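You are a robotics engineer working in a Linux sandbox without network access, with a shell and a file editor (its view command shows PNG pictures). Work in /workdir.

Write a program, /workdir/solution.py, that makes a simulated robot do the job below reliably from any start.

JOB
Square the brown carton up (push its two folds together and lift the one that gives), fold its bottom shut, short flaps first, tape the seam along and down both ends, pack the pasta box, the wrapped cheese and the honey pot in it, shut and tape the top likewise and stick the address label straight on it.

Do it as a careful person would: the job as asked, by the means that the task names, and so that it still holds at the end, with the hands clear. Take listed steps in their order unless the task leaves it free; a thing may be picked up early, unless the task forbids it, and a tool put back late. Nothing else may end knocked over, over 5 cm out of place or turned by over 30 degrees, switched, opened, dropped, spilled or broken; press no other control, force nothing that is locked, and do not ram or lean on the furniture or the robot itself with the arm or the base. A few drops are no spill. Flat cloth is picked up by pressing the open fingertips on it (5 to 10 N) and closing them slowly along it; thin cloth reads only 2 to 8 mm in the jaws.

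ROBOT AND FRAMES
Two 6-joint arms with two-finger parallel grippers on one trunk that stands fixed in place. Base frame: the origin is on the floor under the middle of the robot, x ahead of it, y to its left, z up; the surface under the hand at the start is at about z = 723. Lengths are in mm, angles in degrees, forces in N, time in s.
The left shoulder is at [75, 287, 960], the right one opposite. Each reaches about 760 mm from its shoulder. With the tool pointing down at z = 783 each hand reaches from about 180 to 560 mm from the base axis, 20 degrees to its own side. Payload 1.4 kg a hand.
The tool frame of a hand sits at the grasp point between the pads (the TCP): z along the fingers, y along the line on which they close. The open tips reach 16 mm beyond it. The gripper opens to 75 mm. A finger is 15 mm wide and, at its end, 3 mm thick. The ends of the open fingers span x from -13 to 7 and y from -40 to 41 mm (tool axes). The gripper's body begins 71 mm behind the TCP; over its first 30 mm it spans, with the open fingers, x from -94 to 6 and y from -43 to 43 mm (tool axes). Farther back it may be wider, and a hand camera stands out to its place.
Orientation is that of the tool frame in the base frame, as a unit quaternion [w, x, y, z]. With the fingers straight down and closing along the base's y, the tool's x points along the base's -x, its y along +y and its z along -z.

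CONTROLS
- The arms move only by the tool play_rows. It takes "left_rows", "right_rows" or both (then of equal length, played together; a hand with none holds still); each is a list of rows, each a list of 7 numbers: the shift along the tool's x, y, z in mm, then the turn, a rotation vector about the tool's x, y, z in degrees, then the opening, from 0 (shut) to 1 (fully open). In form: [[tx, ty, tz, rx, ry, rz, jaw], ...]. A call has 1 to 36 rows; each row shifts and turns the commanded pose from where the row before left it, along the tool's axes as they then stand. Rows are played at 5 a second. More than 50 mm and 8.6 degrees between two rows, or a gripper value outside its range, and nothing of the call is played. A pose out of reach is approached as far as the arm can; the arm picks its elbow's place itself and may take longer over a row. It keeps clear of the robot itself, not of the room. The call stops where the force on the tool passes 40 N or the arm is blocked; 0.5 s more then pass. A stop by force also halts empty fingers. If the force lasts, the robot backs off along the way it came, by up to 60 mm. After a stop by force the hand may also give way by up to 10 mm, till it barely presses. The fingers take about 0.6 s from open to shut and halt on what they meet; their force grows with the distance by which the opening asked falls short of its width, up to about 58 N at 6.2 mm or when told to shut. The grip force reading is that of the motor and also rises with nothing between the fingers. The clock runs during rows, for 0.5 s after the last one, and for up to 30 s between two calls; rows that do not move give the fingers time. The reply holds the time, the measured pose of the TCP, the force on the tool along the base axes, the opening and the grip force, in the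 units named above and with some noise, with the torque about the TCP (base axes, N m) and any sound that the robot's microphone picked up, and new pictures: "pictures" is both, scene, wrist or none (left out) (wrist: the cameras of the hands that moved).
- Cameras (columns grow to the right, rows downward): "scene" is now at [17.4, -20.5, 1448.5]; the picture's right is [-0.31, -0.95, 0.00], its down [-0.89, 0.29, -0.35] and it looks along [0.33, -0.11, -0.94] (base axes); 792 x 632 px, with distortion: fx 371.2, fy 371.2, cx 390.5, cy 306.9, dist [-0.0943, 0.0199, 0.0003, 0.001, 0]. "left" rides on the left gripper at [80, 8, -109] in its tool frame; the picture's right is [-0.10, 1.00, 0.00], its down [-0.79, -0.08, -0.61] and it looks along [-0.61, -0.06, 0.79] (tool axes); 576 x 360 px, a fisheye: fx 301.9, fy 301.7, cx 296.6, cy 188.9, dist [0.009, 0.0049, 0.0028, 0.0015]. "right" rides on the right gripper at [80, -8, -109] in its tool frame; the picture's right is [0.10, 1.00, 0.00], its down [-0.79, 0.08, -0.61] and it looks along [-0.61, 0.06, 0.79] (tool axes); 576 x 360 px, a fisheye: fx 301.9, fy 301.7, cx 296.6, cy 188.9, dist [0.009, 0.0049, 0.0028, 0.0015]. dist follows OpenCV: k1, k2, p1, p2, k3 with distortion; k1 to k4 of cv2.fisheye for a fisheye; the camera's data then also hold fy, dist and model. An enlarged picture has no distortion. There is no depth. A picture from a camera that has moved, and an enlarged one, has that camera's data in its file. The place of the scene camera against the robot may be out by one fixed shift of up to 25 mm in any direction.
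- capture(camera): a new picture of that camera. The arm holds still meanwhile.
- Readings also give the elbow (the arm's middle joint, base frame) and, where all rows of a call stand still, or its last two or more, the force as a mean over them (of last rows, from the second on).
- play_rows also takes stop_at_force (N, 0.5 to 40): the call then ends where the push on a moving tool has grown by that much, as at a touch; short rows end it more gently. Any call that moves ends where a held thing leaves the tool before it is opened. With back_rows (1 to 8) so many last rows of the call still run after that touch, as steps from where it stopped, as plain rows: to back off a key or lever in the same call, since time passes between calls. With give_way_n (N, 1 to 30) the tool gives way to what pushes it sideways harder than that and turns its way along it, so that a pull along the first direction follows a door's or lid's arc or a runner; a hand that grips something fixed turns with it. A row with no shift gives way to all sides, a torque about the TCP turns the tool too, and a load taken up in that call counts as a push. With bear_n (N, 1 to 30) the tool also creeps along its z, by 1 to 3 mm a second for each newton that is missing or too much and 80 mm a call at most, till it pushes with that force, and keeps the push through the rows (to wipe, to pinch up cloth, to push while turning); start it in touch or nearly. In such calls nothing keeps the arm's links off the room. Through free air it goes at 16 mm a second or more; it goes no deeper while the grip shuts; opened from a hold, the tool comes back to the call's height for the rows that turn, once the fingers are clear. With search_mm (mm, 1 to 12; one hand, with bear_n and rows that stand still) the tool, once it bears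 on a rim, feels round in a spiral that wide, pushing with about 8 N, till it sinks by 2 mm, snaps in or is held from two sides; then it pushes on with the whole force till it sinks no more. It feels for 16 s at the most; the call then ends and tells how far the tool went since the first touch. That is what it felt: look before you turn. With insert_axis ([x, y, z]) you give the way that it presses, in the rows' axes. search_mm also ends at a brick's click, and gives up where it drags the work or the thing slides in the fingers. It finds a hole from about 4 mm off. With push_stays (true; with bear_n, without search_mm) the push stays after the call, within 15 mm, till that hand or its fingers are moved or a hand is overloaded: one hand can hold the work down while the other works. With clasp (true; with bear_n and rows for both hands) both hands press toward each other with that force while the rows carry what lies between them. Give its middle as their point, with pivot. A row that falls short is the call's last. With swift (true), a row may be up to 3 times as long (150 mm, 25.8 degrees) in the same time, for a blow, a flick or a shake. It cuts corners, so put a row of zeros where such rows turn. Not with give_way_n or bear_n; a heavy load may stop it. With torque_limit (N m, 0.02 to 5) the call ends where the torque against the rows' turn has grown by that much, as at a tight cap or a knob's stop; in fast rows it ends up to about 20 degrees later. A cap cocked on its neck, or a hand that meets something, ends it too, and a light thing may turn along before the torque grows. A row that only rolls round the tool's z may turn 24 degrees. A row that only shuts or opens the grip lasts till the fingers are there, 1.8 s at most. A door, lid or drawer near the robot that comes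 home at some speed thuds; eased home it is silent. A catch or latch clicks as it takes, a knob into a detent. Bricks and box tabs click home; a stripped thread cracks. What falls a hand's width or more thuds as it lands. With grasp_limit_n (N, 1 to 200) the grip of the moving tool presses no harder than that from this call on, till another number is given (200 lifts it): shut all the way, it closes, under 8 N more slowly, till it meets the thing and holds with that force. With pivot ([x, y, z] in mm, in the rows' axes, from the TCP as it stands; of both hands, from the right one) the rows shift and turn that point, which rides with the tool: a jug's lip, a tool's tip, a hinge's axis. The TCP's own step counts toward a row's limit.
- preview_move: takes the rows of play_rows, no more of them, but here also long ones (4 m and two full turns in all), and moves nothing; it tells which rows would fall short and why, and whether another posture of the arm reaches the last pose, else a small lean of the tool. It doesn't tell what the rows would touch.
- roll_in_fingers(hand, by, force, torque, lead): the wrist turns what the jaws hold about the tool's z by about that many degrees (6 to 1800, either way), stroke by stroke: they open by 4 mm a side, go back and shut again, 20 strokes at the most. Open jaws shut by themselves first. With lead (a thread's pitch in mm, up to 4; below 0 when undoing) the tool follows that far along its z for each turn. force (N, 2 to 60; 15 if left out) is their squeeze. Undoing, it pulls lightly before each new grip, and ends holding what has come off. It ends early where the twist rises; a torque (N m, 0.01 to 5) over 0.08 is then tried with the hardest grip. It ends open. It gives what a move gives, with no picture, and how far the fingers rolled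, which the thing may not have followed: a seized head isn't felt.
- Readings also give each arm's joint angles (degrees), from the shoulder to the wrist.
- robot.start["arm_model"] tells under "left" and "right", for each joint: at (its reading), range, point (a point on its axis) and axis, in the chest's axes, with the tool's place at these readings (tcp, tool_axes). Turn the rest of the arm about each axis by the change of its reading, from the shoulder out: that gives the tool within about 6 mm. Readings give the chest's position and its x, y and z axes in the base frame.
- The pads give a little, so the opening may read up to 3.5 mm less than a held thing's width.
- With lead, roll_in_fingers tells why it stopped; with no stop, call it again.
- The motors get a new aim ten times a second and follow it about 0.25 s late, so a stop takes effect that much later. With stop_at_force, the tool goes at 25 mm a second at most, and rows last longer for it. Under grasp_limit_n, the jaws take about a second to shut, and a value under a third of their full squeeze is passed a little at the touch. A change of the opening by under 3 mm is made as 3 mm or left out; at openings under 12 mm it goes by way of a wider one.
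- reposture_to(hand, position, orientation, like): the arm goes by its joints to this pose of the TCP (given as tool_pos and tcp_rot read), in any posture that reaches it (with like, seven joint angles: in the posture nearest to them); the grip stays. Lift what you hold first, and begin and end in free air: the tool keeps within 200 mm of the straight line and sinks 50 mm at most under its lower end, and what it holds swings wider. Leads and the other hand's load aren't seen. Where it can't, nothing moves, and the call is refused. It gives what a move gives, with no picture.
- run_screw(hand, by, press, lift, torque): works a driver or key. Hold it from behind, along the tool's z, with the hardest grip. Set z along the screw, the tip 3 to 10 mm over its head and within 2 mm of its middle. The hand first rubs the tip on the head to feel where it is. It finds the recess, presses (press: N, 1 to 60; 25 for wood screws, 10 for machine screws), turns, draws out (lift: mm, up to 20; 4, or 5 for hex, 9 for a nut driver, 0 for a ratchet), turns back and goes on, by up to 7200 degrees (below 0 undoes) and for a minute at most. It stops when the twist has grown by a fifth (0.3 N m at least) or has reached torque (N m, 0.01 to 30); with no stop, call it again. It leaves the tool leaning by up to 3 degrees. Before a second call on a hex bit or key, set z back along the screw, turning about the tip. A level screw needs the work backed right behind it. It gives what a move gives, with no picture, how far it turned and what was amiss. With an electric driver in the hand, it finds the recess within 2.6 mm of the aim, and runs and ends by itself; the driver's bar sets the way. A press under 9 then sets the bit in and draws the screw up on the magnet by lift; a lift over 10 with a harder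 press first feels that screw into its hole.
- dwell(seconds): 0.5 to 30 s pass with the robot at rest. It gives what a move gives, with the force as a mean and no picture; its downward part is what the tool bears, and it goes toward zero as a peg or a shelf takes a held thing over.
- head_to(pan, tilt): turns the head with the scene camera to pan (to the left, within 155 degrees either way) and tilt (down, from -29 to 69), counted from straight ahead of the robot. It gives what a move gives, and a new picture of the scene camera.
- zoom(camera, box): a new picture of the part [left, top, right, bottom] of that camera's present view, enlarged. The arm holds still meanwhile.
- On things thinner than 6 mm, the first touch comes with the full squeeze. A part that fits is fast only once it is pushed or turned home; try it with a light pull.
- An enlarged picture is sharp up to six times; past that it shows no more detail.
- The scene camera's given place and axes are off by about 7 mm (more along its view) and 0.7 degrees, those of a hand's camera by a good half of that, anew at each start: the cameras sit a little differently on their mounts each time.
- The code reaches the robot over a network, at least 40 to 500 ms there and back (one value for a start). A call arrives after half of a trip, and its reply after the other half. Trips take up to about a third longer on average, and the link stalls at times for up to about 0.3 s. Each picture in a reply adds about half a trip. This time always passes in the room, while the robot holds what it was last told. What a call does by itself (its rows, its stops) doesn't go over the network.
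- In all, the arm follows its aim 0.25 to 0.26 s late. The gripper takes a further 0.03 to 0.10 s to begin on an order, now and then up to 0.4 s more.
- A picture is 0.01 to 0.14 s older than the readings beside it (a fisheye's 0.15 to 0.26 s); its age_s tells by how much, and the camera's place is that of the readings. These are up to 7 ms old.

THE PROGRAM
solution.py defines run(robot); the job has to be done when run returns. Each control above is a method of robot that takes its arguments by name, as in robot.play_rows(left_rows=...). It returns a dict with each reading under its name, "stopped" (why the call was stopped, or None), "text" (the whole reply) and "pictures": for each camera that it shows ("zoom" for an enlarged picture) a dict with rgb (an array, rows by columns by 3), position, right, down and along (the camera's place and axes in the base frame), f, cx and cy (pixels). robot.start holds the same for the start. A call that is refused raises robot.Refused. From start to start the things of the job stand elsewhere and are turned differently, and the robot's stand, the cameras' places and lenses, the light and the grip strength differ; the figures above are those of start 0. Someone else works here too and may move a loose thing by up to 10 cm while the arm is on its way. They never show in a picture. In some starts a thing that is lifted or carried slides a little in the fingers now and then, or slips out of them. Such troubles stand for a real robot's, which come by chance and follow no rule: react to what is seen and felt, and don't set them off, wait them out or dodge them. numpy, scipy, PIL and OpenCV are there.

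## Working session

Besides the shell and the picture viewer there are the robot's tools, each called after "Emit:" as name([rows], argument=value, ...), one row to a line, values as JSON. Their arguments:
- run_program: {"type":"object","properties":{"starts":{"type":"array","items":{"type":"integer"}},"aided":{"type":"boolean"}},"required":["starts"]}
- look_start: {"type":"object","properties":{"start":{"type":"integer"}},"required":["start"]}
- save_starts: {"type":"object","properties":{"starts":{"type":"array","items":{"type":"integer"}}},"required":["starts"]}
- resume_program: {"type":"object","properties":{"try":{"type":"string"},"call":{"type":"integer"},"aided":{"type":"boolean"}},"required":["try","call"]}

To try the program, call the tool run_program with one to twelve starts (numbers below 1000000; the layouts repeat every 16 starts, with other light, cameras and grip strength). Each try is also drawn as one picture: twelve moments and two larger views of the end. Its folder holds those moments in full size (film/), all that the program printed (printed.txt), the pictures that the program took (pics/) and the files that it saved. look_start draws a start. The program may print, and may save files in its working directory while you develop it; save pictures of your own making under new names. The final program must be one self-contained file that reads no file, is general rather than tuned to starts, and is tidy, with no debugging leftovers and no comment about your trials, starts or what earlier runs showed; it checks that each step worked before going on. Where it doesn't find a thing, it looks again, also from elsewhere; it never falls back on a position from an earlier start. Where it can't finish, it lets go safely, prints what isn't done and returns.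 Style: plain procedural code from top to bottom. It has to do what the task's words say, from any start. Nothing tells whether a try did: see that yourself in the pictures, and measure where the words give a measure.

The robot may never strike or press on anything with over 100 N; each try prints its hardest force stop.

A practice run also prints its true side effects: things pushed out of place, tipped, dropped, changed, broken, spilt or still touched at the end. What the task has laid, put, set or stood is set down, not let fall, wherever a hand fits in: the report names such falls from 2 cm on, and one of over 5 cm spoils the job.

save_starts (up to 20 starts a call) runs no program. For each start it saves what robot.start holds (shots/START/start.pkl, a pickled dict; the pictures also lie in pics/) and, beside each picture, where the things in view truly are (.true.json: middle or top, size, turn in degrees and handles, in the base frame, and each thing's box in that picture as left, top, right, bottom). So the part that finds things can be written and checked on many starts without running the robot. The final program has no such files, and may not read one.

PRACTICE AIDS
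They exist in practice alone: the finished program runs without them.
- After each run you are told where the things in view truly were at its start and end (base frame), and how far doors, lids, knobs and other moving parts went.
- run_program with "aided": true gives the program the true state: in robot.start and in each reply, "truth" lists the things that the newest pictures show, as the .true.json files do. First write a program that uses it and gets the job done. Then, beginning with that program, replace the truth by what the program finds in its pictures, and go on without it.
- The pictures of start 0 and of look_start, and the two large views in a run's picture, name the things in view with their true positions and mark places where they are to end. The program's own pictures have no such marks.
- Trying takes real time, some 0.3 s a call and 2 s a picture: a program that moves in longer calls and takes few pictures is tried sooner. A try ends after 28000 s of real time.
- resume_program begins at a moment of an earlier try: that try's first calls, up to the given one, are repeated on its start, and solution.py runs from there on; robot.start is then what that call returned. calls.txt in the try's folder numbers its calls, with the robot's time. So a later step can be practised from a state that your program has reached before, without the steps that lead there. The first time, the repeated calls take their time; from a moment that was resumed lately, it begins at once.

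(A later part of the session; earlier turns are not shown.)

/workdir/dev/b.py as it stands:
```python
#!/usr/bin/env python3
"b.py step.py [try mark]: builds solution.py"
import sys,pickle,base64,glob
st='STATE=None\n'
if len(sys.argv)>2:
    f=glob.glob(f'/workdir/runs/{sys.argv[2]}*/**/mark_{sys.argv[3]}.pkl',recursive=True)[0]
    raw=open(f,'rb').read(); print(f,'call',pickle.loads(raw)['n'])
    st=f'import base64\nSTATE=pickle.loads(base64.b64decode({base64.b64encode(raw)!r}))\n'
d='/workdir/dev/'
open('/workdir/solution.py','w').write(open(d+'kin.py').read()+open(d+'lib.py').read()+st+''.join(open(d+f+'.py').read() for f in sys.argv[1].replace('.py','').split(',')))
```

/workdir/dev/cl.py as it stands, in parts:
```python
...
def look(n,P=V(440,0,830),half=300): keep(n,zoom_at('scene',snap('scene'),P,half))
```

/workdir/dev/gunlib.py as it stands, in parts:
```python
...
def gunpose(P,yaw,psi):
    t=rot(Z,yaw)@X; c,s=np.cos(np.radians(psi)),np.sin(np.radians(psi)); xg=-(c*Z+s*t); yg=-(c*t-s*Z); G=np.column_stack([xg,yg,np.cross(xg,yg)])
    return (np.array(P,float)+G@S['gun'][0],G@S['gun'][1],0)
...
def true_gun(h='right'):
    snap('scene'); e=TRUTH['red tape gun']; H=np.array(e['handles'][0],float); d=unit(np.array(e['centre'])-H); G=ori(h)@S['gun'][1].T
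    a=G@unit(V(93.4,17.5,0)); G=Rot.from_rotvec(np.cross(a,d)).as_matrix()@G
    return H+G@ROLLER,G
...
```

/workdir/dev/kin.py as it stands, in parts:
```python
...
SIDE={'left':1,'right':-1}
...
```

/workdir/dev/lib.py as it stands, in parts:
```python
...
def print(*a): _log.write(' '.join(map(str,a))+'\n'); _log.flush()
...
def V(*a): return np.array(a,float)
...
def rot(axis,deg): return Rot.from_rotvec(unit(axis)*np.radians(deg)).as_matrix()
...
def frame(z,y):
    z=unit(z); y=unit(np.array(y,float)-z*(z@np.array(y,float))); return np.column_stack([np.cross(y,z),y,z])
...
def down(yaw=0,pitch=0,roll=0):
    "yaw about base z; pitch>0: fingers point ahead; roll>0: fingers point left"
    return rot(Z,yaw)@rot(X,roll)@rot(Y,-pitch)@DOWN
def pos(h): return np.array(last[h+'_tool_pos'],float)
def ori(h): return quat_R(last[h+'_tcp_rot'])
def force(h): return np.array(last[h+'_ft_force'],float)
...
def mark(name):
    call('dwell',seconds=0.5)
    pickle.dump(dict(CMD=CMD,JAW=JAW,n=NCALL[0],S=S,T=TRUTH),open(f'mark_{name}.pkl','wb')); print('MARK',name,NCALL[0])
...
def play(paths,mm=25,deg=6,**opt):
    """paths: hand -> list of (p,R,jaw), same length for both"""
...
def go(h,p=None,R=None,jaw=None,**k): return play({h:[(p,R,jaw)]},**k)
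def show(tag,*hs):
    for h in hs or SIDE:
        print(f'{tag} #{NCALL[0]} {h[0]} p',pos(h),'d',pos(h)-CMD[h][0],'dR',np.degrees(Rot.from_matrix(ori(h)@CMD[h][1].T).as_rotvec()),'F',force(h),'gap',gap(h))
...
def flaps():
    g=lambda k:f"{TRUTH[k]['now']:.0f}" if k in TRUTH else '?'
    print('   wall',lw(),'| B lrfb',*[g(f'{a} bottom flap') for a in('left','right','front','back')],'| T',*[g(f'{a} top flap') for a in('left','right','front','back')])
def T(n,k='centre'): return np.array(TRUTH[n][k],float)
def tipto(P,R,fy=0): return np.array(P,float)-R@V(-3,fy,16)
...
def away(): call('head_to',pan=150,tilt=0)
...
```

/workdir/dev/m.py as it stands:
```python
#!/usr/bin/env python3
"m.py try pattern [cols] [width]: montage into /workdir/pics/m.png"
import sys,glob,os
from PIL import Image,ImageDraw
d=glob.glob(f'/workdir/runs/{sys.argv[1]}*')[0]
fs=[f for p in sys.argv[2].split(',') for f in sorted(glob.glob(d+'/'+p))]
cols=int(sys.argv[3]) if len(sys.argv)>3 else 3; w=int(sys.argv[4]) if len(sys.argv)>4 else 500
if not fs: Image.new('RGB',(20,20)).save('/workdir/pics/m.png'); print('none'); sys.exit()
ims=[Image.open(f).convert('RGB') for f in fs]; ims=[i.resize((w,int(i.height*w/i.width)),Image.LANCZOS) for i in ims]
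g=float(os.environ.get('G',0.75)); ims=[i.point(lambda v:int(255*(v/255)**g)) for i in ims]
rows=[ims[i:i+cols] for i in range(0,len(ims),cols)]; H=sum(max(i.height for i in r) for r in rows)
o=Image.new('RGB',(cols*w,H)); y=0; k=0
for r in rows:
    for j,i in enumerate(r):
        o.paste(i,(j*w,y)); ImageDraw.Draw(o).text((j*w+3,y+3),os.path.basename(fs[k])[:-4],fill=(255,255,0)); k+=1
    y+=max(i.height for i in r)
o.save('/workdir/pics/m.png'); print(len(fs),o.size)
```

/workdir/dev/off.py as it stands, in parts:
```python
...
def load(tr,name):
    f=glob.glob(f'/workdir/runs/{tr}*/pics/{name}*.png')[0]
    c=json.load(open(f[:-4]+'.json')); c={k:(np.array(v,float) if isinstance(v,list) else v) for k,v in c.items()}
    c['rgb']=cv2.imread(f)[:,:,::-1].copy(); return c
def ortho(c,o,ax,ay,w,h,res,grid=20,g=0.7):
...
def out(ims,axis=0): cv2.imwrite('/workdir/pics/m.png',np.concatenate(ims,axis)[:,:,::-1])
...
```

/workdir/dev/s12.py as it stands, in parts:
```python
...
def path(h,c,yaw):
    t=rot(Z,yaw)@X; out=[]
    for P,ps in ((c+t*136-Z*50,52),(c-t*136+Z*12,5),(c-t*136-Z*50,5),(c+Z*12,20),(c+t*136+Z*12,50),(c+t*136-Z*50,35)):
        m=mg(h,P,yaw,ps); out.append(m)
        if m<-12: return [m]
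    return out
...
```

```bash
cd /workdir; cat runs/057*/log.txt | grep -v "^   wall" | cut -c1-150 | head -c 3500; python3 dev/m.py 057 '[a-e].png,d?.png' 3 520
```

```text
  TEXT 276 heard: rip
d0 s,y,z [-133.     4.8    1.7] psi 52 F [2.4 1.3 0.8] carton [576.   -4.5 905. ] 0.09
d1 s,y,z [-145.6   -0.9  -19.1] psi 52 F [ 6.7  2.1 -2.8] carton [576.   -4.5 905. ] 0.09
d2 s,y,z [-139.3    8.5  -24.9] psi 73 F [-2.5  0.1  1.8] carton [576.   -4.5 905. ] 0.09
d3 s,y,z [-139.3   24.1  -31.5] psi 71 F [-9.6 -2.4 -1.7] carton [583.5  -3.  906. ] 0.17
d4 s,y,z [-136.4   33.8  -38.5] psi 71 F [-8.5 -2.2 -0.5] carton [593.5  -3.  905. ] 0.24
d5 s,y,z [-136.7   36.3  -44.3] psi 72 F [-4.1 -0.6  2.7] carton [595.   -2.5 905. ] 0.25
d6 s,y,z [-136.8   34.1  -52.3] psi 72 F [-0.9 -0.6  1.8] carton [595.   -2.5 905. ] 0.25
d7 s,y,z [-136.8   33.9  -63.3] psi 72 F [-3.3 -0.6  2.3] carton [595.   -2.5 905. ] 0.25
d8 s,y,z [-135.9   35.1  -73.3] psi 72 F [-3.1  0.2  2.8] carton [595.   -2.5 905. ] 0.25
d9 s,y,z [-135.8   35.3  -82. ] psi 73 F [-1.8 -0.2  1.8] carton [595.   -2.5 905. ] 0.25
d10 s,y,z [-136.9   25.2  -62.4] psi 54 F [  1.1   0.  -10.2] carton [596.5  -2.  905. ] 0.25
  TEXT 300 heard: snap
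d11 s,y,z [-142.1   20.4  -51.3] psi 39 F [-7.4 -2.1 -6.5] carton [596.5  -2.  905. ] 0.25
d12 s,y,z [-180.5   17.3  -50.3] psi 39 F [ 6.9  2.7 -3.7] carton [596.5  -2.  905. ] 0.25
2 (1560, 414)
```

View /workdir/pics/m.png

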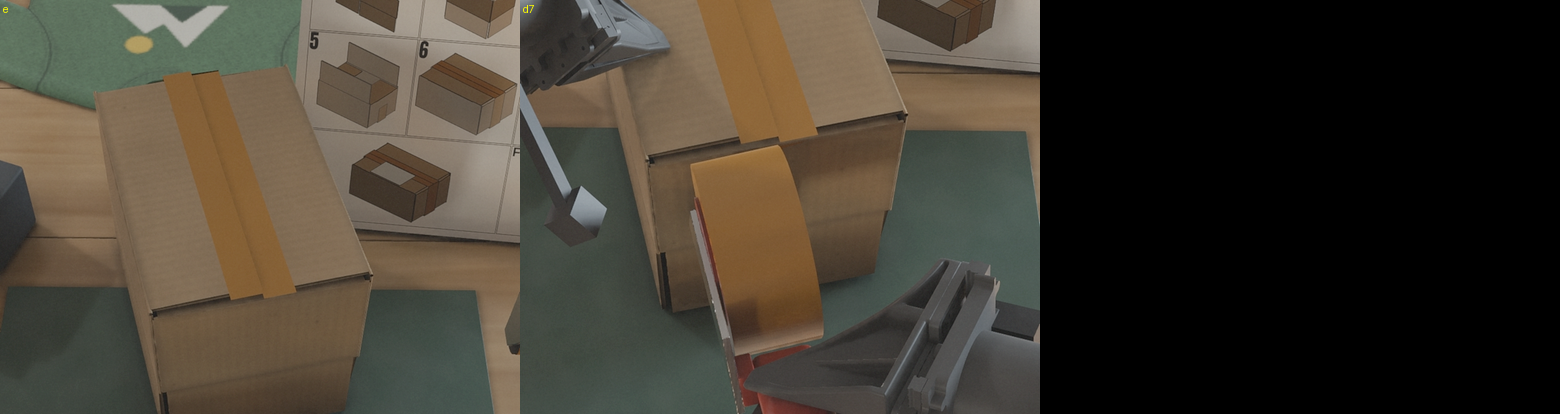

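```bash
cd /workdir/dev; cat > t35.py <<'E'
def main():
    h='right'; c,a,yaw=S['c'],S['a'],S['yaw']; S['lax']=1; v=np.cross(Z,a)
    def W(s,z,psi): return gunpose(c+a*s+Z*z+S['off'],yaw+180+np.interp(psi,[52,70],[0,4]),psi)
    def st(tag,pic=0):
        P,G=true_gun(); cc=(T('front bottom flap','pivot')+T('back bottom flap','pivot'))/2; aa=T('front bottom flap','axis'); aa=aa*np.sign(aa[0]); y=(P-cc)@np.cross(Z,aa); e=V((P-cc)@aa,y,P[2]-c[2])
        print(tag,e,'psi',round(np.degrees(np.arctan2(G[:,0]@a,-G[2,0]))),'F',force(h),'carton',cc,aa[1])
        if pic: look(tag,P+a*30,170)
        return e
    play({h:[W(-140,-4,52)]},mm=4); st('last')
    R=down(yaw,35,-25)@rot(Z,0); R=frame(R[:,2],np.cross(Z,R[:,2])); L=lambda z:(tipto(c+v*8+a*10+Z*z,R),R,0.8)
    play({'left':[(CMD['left'][0]+Z*50,),L(40),L(-16)]},mm=8); show('hold','left'); flaps()
    for psi in (70,84):
        play({h:[W(-150,10,psi)]},mm=5,deg=3); e=st('free')
        for i in range(2):
            d=V(-146,0,-28)-e; S['off']=S['off']+a*d[0]+v*d[1]+Z*d[2]; play({h:[W(-150,10,psi)]},mm=5); e=st('free')
        for s,z in ((-135,10),(-120,12),(-100,16),(-100,-10),(-100,34),(-100,16)):
            play({h:[W(s,z,psi)]},mm=4); e=st('press'); S['off']=S['off']-v*e[1]*0.6
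        look('p%d'%psi,c-a*100,170); play({h:[W(-150,10,psi)]},mm=5)
    mark('wall')
E
python3 b.py cl,fold,gunlib,t35 055 end
```

```text
/workdir/runs/055_start10/mark_end.pkl call 274
```

Emit:
resume_program(try="055_start10", call=274, aided=true)

```text
start 10: the program ran to its end; ended at 604 s after 47 calls; force stops 0; side effects: parcel front bottom is still touched; parcel gun is still touched; picture: runs/058_start10/film.png
truly, at the start (base frame, mm): pasta box middle [517.0, 396.0, 750.0], turned 133.0 degrees; brown carton inside top [407.0, 114.0, 806.0], turned -91.0 degrees; wrapped cheese middle [321.0, 364.0, 740.0], turned 144.0 degrees; honey pot middle [398.0, -456.0, 751.0], turned 46.0 degrees; address label middle [665.0, 279.0, 795.0], turned -112.0 degrees; brown carton back bottom flap middle [356.0, -45.0, 734.0], turned to 0.0 degrees (shut 90.0, open 0.0); brown carton front bottom flap middle [360.0, 115.0, 725.0], turned to 0.0 degrees (shut 90.0, open 0.0); brown carton back wall middle [448.0, -47.0, 734.0], turned to 178.0 degrees (shut 90.0, open 0.0); brown carton left bottom flap middle [365.0, 155.0, 731.0], turned to 0.0 degrees (shut 90.0, open 0.0); brown carton left wall middle [452.0, 153.0, 731.0], turned to 2.0 degrees (shut 90.0, open 0.0); brown carton back top flap middle [539.0, -50.0, 734.0], turned to 0.0 degrees (shut 90.0, open 0.0); brown carton front top flap middle [543.0, 110.0, 725.0], turned to 0.0 degrees (shut 90.0, open 0.0); brown carton left top flap middle [540.0, 150.0, 731.0], turned to 0.0 degrees (shut 90.0, open 0.0); red tape gun middle [443.0, -330.0, 749.0], turned 4.0 degrees
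truly, at the end (base frame, mm): brown carton middle [613.0, 76.0, 854.0], turned -165.0 degrees; pasta box middle [517.0, 396.0, 750.0], turned 133.0 degrees; wrapped cheese middle [321.0, 364.0, 740.0], turned 144.0 degrees; address label middle [665.0, 279.0, 795.0], turned -112.0 degrees; brown carton right bottom flap middle [554.0, -25.0, 895.0], turned to 98.1 degrees (shut 90.0, open 0.0); brown carton front bottom flap middle [624.0, 37.0, 906.0], turned to 88.9 degrees (shut 90.0, open 0.0); red tape gun middle [335.0, -63.0, 964.0], turned 8.0 degrees; brown carton back bottom flap middle [642.0, -44.0, 905.0], turned to 90.5 degrees (shut 90.0, open 0.0); brown carton right wall middle [515.0, -35.0, 854.0], turned to 88.9 degrees (shut 90.0, open 0.0); brown carton back wall middle [653.0, -83.0, 854.0], turned to 91.1 degrees (shut 90.0, open 0.0); brown carton right top flap middle [515.0, -35.0, 767.0], turned to -0.1 degrees (shut 90.0, open 0.0); brown carton front top flap middle [613.0, 77.0, 763.0], turned to -0.9 degrees (shut 90.0, open 0.0); brown carton back top flap middle [652.0, -79.0, 763.0], turned to 4.8 degrees (shut 90.0, open 0.0); label feeder middle [689.0, 269.0, 757.0], turned -112.0 degrees; carton leaflet middle [804.0, -279.0, 853.0], turned -99.0 degrees
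truly, parts that move: brown carton back bottom flap turns from 90 (shut) to 0 (open) degrees: 0 at the start, 0 to 90.6 on the way, 90.5 at the end; brown carton front bottom flap turns from 90 (shut) to 0 (open) degrees: 0 at the start, 0 to 88.9 on the way, 88.9 at the end; brown carton back wall turns from 90 (shut) to 0 (open) degrees: 178 at the start, 91.1 to 178 on the way, 91.1 at the end; brown carton left bottom flap turns from 90 (shut) to 0 (open) degrees: 0 at the start, 0 to 0 on the way, 0 at the end; brown carton left wall turns from 90 (shut) to 0 (open) degrees: 2 at the start, 2 to 2 on the way, 2 at the end; brown carton back top flap turns from 90 (shut) to 0 (open) degrees: 0 at the start, 0 to 4.8 on the way, 4.8 at the end; brown carton front top flap turns from 90 (shut) to 0 (open) degrees: 0 at the start, -2.6 to 0 on the way, -0.9 at the end; brown carton left top flap turns from 90 (shut) to 0 (open) degrees: 0 at the start, 0 to 0 on the way, 0 at the end
```

```bash
cd /workdir; cat runs/058*/log.txt | cut -c1-130 | head -c 3500; python3 dev/m.py 058 'p*.png' 3 420
```

```text
  TEXT 275 heard: rip
last [-132.3    5.3    2.6] psi 52 F [2.3 1.8 1.3] carton [576.  -4. 905.] 0.09
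hold #277 l p [582.4  15.5 911.7] d [ 8.7 -2.1 10.8] dR [-1.  -2.6  0.2] F [-0.1  0.2  5.6] gap 59.7
   wall 88.9 | B lrfb 99 98 89 91 | T 1 -0 -3 6
free [-152.5  -10.9  -27.3] psi 63 F [ 6.1  2.5 -2. ] carton [576.   -4.5 905. ] 0.09
free [-149.5    0.4  -30.2] psi 63 F [-4.8 -4.4 -4.1] carton [576.   -4.5 905. ] 0.09
free [-144.6    0.1  -24.8] psi 64 F [-5.9 -2.7 -4.7] carton [576.   -4.5 905. ] 0.09
press [-140.3    1.4  -35. ] psi 61 F [-8.2 -2.2 -4.2] carton [578.   -4.5 905.5] 0.09
press [-137.8   15.5  -32.3] psi 60 F [-9.7 -3.5 -5.5] carton [588.   -6.5 907.5] 0.13
  TEXT 288 heard: rip
press [-136.3   13.1  -24.4] psi 60 F [-9.2 -1.4 -5.4] carton [609.5  -6.5 906.5] 0.18
press [-137.     5.   -52.3] psi 60 F [-2.3  0.7  0.6] carton [609.   -7.  905.5] 0.19
press [-136.5    6.1   -7.4] psi 60 F [-2.1  2.8 -9.7] carton [609.5  -6.5 906.5] 0.19
press [-137.1    0.5  -21.4] psi 60 F [-2.4  0.3  0.7] carton [609.5  -7.  905.5] 0.19
free [-165.1    2.7  -29.5] psi 76 F [-0.7 -0.8  1.8] carton [603.5  -7.  905. ] 0.19
free [-144.8   -5.4  -27.3] psi 76 F [-6.  -1.1 -0.5] carton [603.5  -7.  905. ] 0.19
free [-146.8    4.1  -27.4] psi 76 F [-3.3 -2.7  0.8] carton [603.5  -7.  905. ] 0.19
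press [-136.2    6.5  -25.2] psi 76 F [-6.5 -2.5 -1. ] carton [605.5  -7.  905. ] 0.19
press [-136.2   11.2  -24.6] psi 76 F [-9.3 -1.8 -2. ] carton [614.   -6.5 906.5] 0.21
press [-137.1    7.4  -16.3] psi 76 F [-10.2  -1.8  -1.2] carton [637.   -3.5 905.5] 0.25
press [-137.9   -1.   -50.1] psi 74 F [-2.2  1.3  1.6] carton [636.   -3.5 905.5] 0.25
press [-129.6   -2.7    7.4] psi 78 F [  1.    0.4 -10.2] carton [633.   -3.5 905. ] 0.26
  TEXT 315 heard: rip
press [-128.6    3.6    5.8] psi 80 F [-2.5 -2.1  4.4] carton [635.   -3.5 905. ] 0.26
MARK wall 320
2 (1260, 335)
```

View /workdir/pics/m.png

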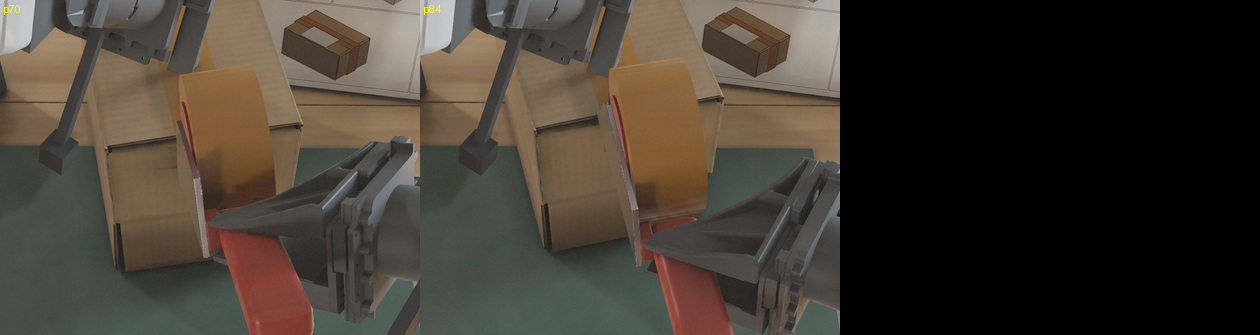

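```bash
cd /workdir/dev; cat > t36.py <<'E'
def main():
    h='right'; S['lax']=1
    for k in SIDE: CMD[k]=(pos(k),ori(k))
    go(h,CMD[h][0]+V(-70,-20,0),mm=8); go(h,CMD[h][0]+V(30,-200,60)); go('left',CMD['left'][0]+V(-20,20,60)); go('left',V(400,220,1000)); look('e',V(560,0,880),150); flaps()
E
python3 b.py cl,fold,gunlib,t36 058 wall
```

```text
/workdir/runs/058_start10/mark_wall.pkl call 320
```

Emit:
resume_program(try="058_start10", call=289, aided=true)

```text
start 10: the program ran to its end; ended at 582 s after 7 calls; force stops 0; side effects: parcel gun is still touched; picture: runs/059_start10/film.png
truly, at the start (base frame, mm): pasta box middle [517.0, 396.0, 750.0], turned 133.0 degrees; brown carton inside top [407.0, 114.0, 806.0], turned -91.0 degrees; wrapped cheese middle [321.0, 364.0, 740.0], turned 144.0 degrees; honey pot middle [398.0, -456.0, 751.0], turned 46.0 degrees; address label middle [665.0, 279.0, 795.0], turned -112.0 degrees; brown carton back bottom flap middle [356.0, -45.0, 734.0], turned to 0.0 degrees (shut 90.0, open 0.0); brown carton front bottom flap middle [360.0, 115.0, 725.0], turned to 0.0 degrees (shut 90.0, open 0.0); brown carton back wall middle [448.0, -47.0, 734.0], turned to 178.0 degrees (shut 90.0, open 0.0); brown carton left bottom flap middle [365.0, 155.0, 731.0], turned to 0.0 degrees (shut 90.0, open 0.0); brown carton left wall middle [452.0, 153.0, 731.0], turned to 2.0 degrees (shut 90.0, open 0.0); brown carton back top flap middle [539.0, -50.0, 734.0], turned to 0.0 degrees (shut 90.0, open 0.0); brown carton front top flap middle [543.0, 110.0, 725.0], turned to 0.0 degrees (shut 90.0, open 0.0); brown carton left top flap middle [540.0, 150.0, 731.0], turned to 0.0 degrees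 (shut 90.0, open 0.0); red tape gun middle [443.0, -330.0, 749.0], turned 4.0 degrees
truly, at the end (base frame, mm): brown carton middle [589.0, 74.0, 854.0], turned -169.0 degrees; pasta box middle [517.0, 396.0, 750.0], turned 133.0 degrees; brown carton inside top [604.0, -7.0, 899.0], turned -169.0 degrees; wrapped cheese middle [321.0, 364.0, 740.0], turned 144.0 degrees; honey pot middle [398.0, -456.0, 751.0], turned 46.0 degrees; address label middle [665.0, 279.0, 795.0], turned -112.0 degrees; red tape gun middle [341.0, -252.0, 1076.0], turned 7.0 degrees; brown carton front bottom flap middle [597.0, 34.0, 906.0], turned to 88.9 degrees (shut 90.0, open 0.0); brown carton right bottom flap middle [523.0, -23.0, 895.0], turned to 98.1 degrees (shut 90.0, open 0.0); brown carton right wall middle [483.0, -30.0, 854.0], turned to 88.9 degrees (shut 90.0, open 0.0); brown carton front top flap middle [589.0, 76.0, 763.0], turned to -2.3 degrees (shut 90.0, open 0.0); brown carton back bottom flap middle [609.0, -48.0, 905.0], turned to 90.5 degrees (shut 90.0, open 0.0); brown carton right top flap middle [483.0, -29.0, 767.0], turned to -0.1 degrees (shut 90.0, open 0.0); label feeder middle [689.0, 269.0, 757.0], turned -112.0 degrees; brown carton back wall middle [617.0, -88.0, 854.0], turned to 91.1 degrees (shut 90.0, open 0.0)
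truly, parts that move: brown carton back bottom flap turns from 90 (shut) to 0 (open) degrees: 0 at the start, 0 to 90.6 on the way, 90.5 at the end; brown carton front bottom flap turns from 90 (shut) to 0 (open) degrees: 0 at the start, 0 to 88.9 on the way, 88.9 at the end; brown carton back wall turns from 90 (shut) to 0 (open) degrees: 178 at the start, 91.1 to 178 on the way, 91.1 at the end; brown carton left bottom flap turns from 90 (shut) to 0 (open) degrees: 0 at the start, 0 to 0 on the way, 0 at the end; brown carton left wall turns from 90 (shut) to 0 (open) degrees: 2 at the start, 2 to 2 on the way, 2 at the end; brown carton back top flap turns from 90 (shut) to 0 (open) degrees: 0 at the start, 0 to 0 on the way, 0 at the end; brown carton front top flap turns from 90 (shut) to 0 (open) degrees: 0 at the start, -2.6 to 0 on the way, -2.3 at the end; brown carton left top flap turns from 90 (shut) to 0 (open) degrees: 0 at the start, 0 to 0 on the way, 0 at the end
```

```bash
cd /workdir; cat runs/059*/log.txt | cut -c1-130 | head -c 3500; python3 dev/m.py 059 'e.png' 1 700
```

```text
  TEXT 322 heard: snap
   wall 88.9 | B lrfb 99 98 89 90 | T 1 -0 -2 5
1 (700, 558)
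```

View /workdir/pics/m.png

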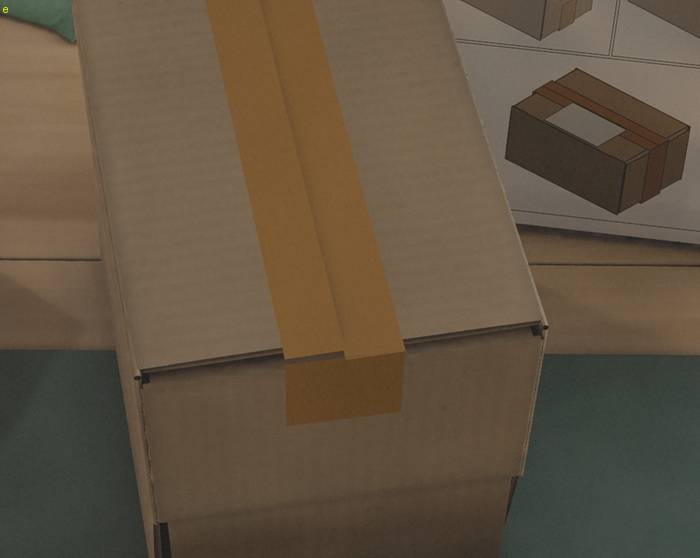

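Emit:
resume_program(try="058_start10", call=320, aided=true)

```text
start 10: the program ran to its end; ended at 612 s after 7 calls; force stops 0; side effects: parcel gun is still touched; picture: runs/060_start10/film.png
truly, at the start (base frame, mm): pasta box middle [517.0, 396.0, 750.0], turned 133.0 degrees; brown carton inside top [407.0, 114.0, 806.0], turned -91.0 degrees; wrapped cheese middle [321.0, 364.0, 740.0], turned 144.0 degrees; honey pot middle [398.0, -456.0, 751.0], turned 46.0 degrees; address label middle [665.0, 279.0, 795.0], turned -112.0 degrees; brown carton back bottom flap middle [356.0, -45.0, 734.0], turned to 0.0 degrees (shut 90.0, open 0.0); brown carton front bottom flap middle [360.0, 115.0, 725.0], turned to 0.0 degrees (shut 90.0, open 0.0); brown carton back wall middle [448.0, -47.0, 734.0], turned to 178.0 degrees (shut 90.0, open 0.0); brown carton left bottom flap middle [365.0, 155.0, 731.0], turned to 0.0 degrees (shut 90.0, open 0.0); brown carton left wall middle [452.0, 153.0, 731.0], turned to 2.0 degrees (shut 90.0, open 0.0); brown carton back top flap middle [539.0, -50.0, 734.0], turned to 0.0 degrees (shut 90.0, open 0.0); brown carton front top flap middle [543.0, 110.0, 725.0], turned to 0.0 degrees (shut 90.0, open 0.0); brown carton left top flap middle [540.0, 150.0, 731.0], turned to 0.0 degrees (shut 90.0, open 0.0); red tape gun middle [443.0, -330.0, 749.0], turned 4.0 degrees
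truly, at the end (base frame, mm): brown carton middle [612.0, 77.0, 854.0], turned -167.0 degrees; pasta box middle [517.0, 396.0, 750.0], turned 133.0 degrees; brown carton inside top [630.0, -3.0, 899.0], turned -167.0 degrees; wrapped cheese middle [321.0, 364.0, 740.0], turned 144.0 degrees; honey pot middle [398.0, -456.0, 751.0], turned 46.0 degrees; address label middle [665.0, 279.0, 795.0], turned -112.0 degrees; red tape gun middle [341.0, -259.0, 1049.0], turned 8.0 degrees; brown carton right bottom flap middle [549.0, -22.0, 895.0], turned to 98.1 degrees (shut 90.0, open 0.0); brown carton front bottom flap middle [621.0, 37.0, 906.0], turned to 88.9 degrees (shut 90.0, open 0.0); brown carton right wall middle [510.0, -30.0, 854.0], turned to 88.9 degrees (shut 90.0, open 0.0); brown carton front top flap middle [612.0, 77.0, 763.0], turned to -0.7 degrees (shut 90.0, open 0.0); brown carton right top flap middle [510.0, -30.0, 767.0], turned to -0.1 degrees (shut 90.0, open 0.0); brown carton back bottom flap middle [637.0, -44.0, 905.0], turned to 90.5 degrees (shut 90.0, open 0.0); label feeder middle [689.0, 269.0, 757.0], turned -112.0 degrees; brown carton back wall middle [645.0, -84.0, 854.0], turned to 91.1 degrees (shut 90.0, open 0.0)
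truly, parts that move: brown carton back bottom flap turns from 90 (shut) to 0 (open) degrees: 0 at the start, 0 to 90.6 on the way, 90.5 at the end; brown carton front bottom flap turns from 90 (shut) to 0 (open) degrees: 0 at the start, 0 to 88.9 on the way, 88.9 at the end; brown carton back wall turns from 90 (shut) to 0 (open) degrees: 178 at the start, 91.1 to 178 on the way, 91.1 at the end; brown carton left bottom flap turns from 90 (shut) to 0 (open) degrees: 0 at the start, 0 to 0 on the way, 0 at the end; brown carton left wall turns from 90 (shut) to 0 (open) degrees: 2 at the start, 2 to 2 on the way, 2 at the end; brown carton back top flap turns from 90 (shut) to 0 (open) degrees: 0 at the start, 0 to 0 on the way, 0 at the end; brown carton front top flap turns from 90 (shut) to 0 (open) degrees: 0 at the start, -2.3 to 0 on the way, -0.7 at the end; brown carton left top flap turns from 90 (shut) to 0 (open) degrees: 0 at the start, 0 to 0 on the way, 0 at the end
```

```bash
cd /workdir/dev; cat ../runs/060*/log.txt; cat > v1.py <<'E'
exec(open('off.py').read())
import re
ims=[]
for tr,P,yaw in (('059',V(483,-30,854),11),('060',None,None)):
    f=sorted(glob.glob(f'/workdir/runs/{tr}*/pics/*_zoom.png'))[-1]; c=load(tr,os.path.basename(f)[:-4])
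    if P is None: P=V(512,-35,854); yaw=15
    a=rot(Z,yaw)@X; ims.append(ortho(c,P-a*2+Z*10,-np.cross(Z,a),-Z,220,160,0.3))
out(ims,1)
E
python3 v1.py
```

```text
  !! reach right [209.5 -79.8 970.6] [ 28.7 -43.3 182.8 -39.   59.9  92.4] -7.8
  TEXT 321 right hand out of reach, approached as far as the arm can: row 4 (row 4: joint 3 at its end (1 is at the shoulder); short by 4.0 mm and 0.0 degrees)
  TEXT 322 right hand out of reach, approached as far as the arm can: row 9 (row 9: joint 4 at its end (1 is at the shoulder); short by 10.0 mm and 0.0 degrees) | heard: snap
   wall 88.9 | B lrfb 99 98 89 90 | T 1 -0 -1 5
```

View /workdir/pics/m.png

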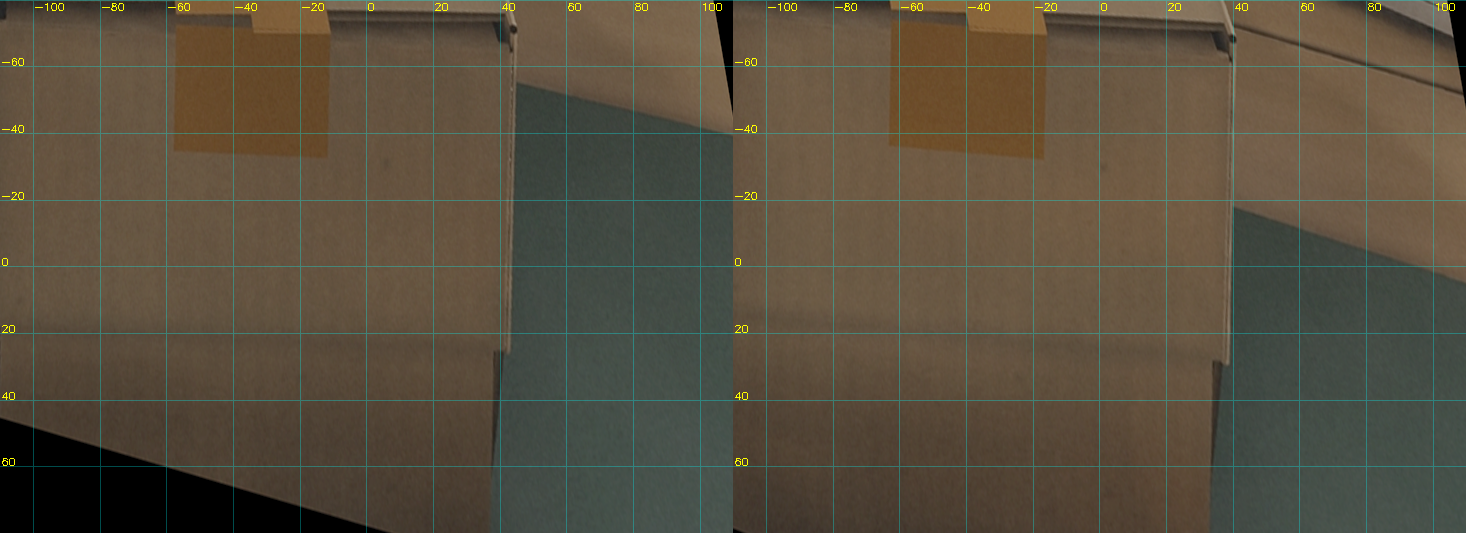

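```bash
cd /workdir
cd dev; python3 - <<'E'
import json
for s in range(16):
    E={}
    for cam in ('scene','left','right'):
        d=json.load(open(f'/workdir/shots/{s}/pics/000_{cam}.true.json'))
        for e in d['things']: E[e['name']]=e
    print(s,[ (k,e.get('centre'),e.get('yaw')) for k,e in E.items() if not any(w in k for w in('flap','wall','pasta','cheese','honey','address','inside','tape gun'))], [k for k in d if k!='things'] if s==0 else '')
E
```

```text
0 [('label feeder', [506.0, 200.0, 757.0], -90.0)] ['time_s']
1 [('brown carton', [347.0, -33.0, 725.0], -71.0), ('label feeder', [660.0, 185.0, 757.0], -87.0)] 
2 [] 
3 [] 
4 [('brown carton', [381.0, -36.0, 725.0], -99.0), ('label feeder', [586.0, 283.0, 757.0], -70.0)] 
5 [('brown carton', [347.0, 25.0, 725.0], -69.0), ('label feeder', [595.0, 316.0, 757.0], -81.0)] 
6 [('brown carton', [367.0, 33.0, 725.0], -83.0), ('label feeder', [563.0, 337.0, 757.0], -113.0)] 
7 [('brown carton', [317.0, 16.0, 725.0], -84.0), ('label feeder', [588.0, 324.0, 757.0], -112.0)] 
8 [('label feeder', [656.0, 350.0, 757.0], -90.0)] 
9 [('brown carton', [466.0, 163.0, 725.0], -81.0), ('label feeder', [673.0, 388.0, 757.0], -94.0)] 
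10 [] 
11 [('brown carton', [423.0, 155.0, 725.0], -75.0)] 
12 [('brown carton', [450.0, 67.0, 725.0], -87.0), ('label feeder', [689.0, 310.0, 757.0], -95.0)] 
13 [('label feeder', [606.0, 300.0, 757.0], -90.0)] 
14 [('brown carton', [405.0, 65.0, 725.0], -90.0), ('label feeder', [556.0, 300.0, 757.0], -90.0)] 
15 [('label feeder', [537.0, 363.0, 757.0], -82.0)] 
```

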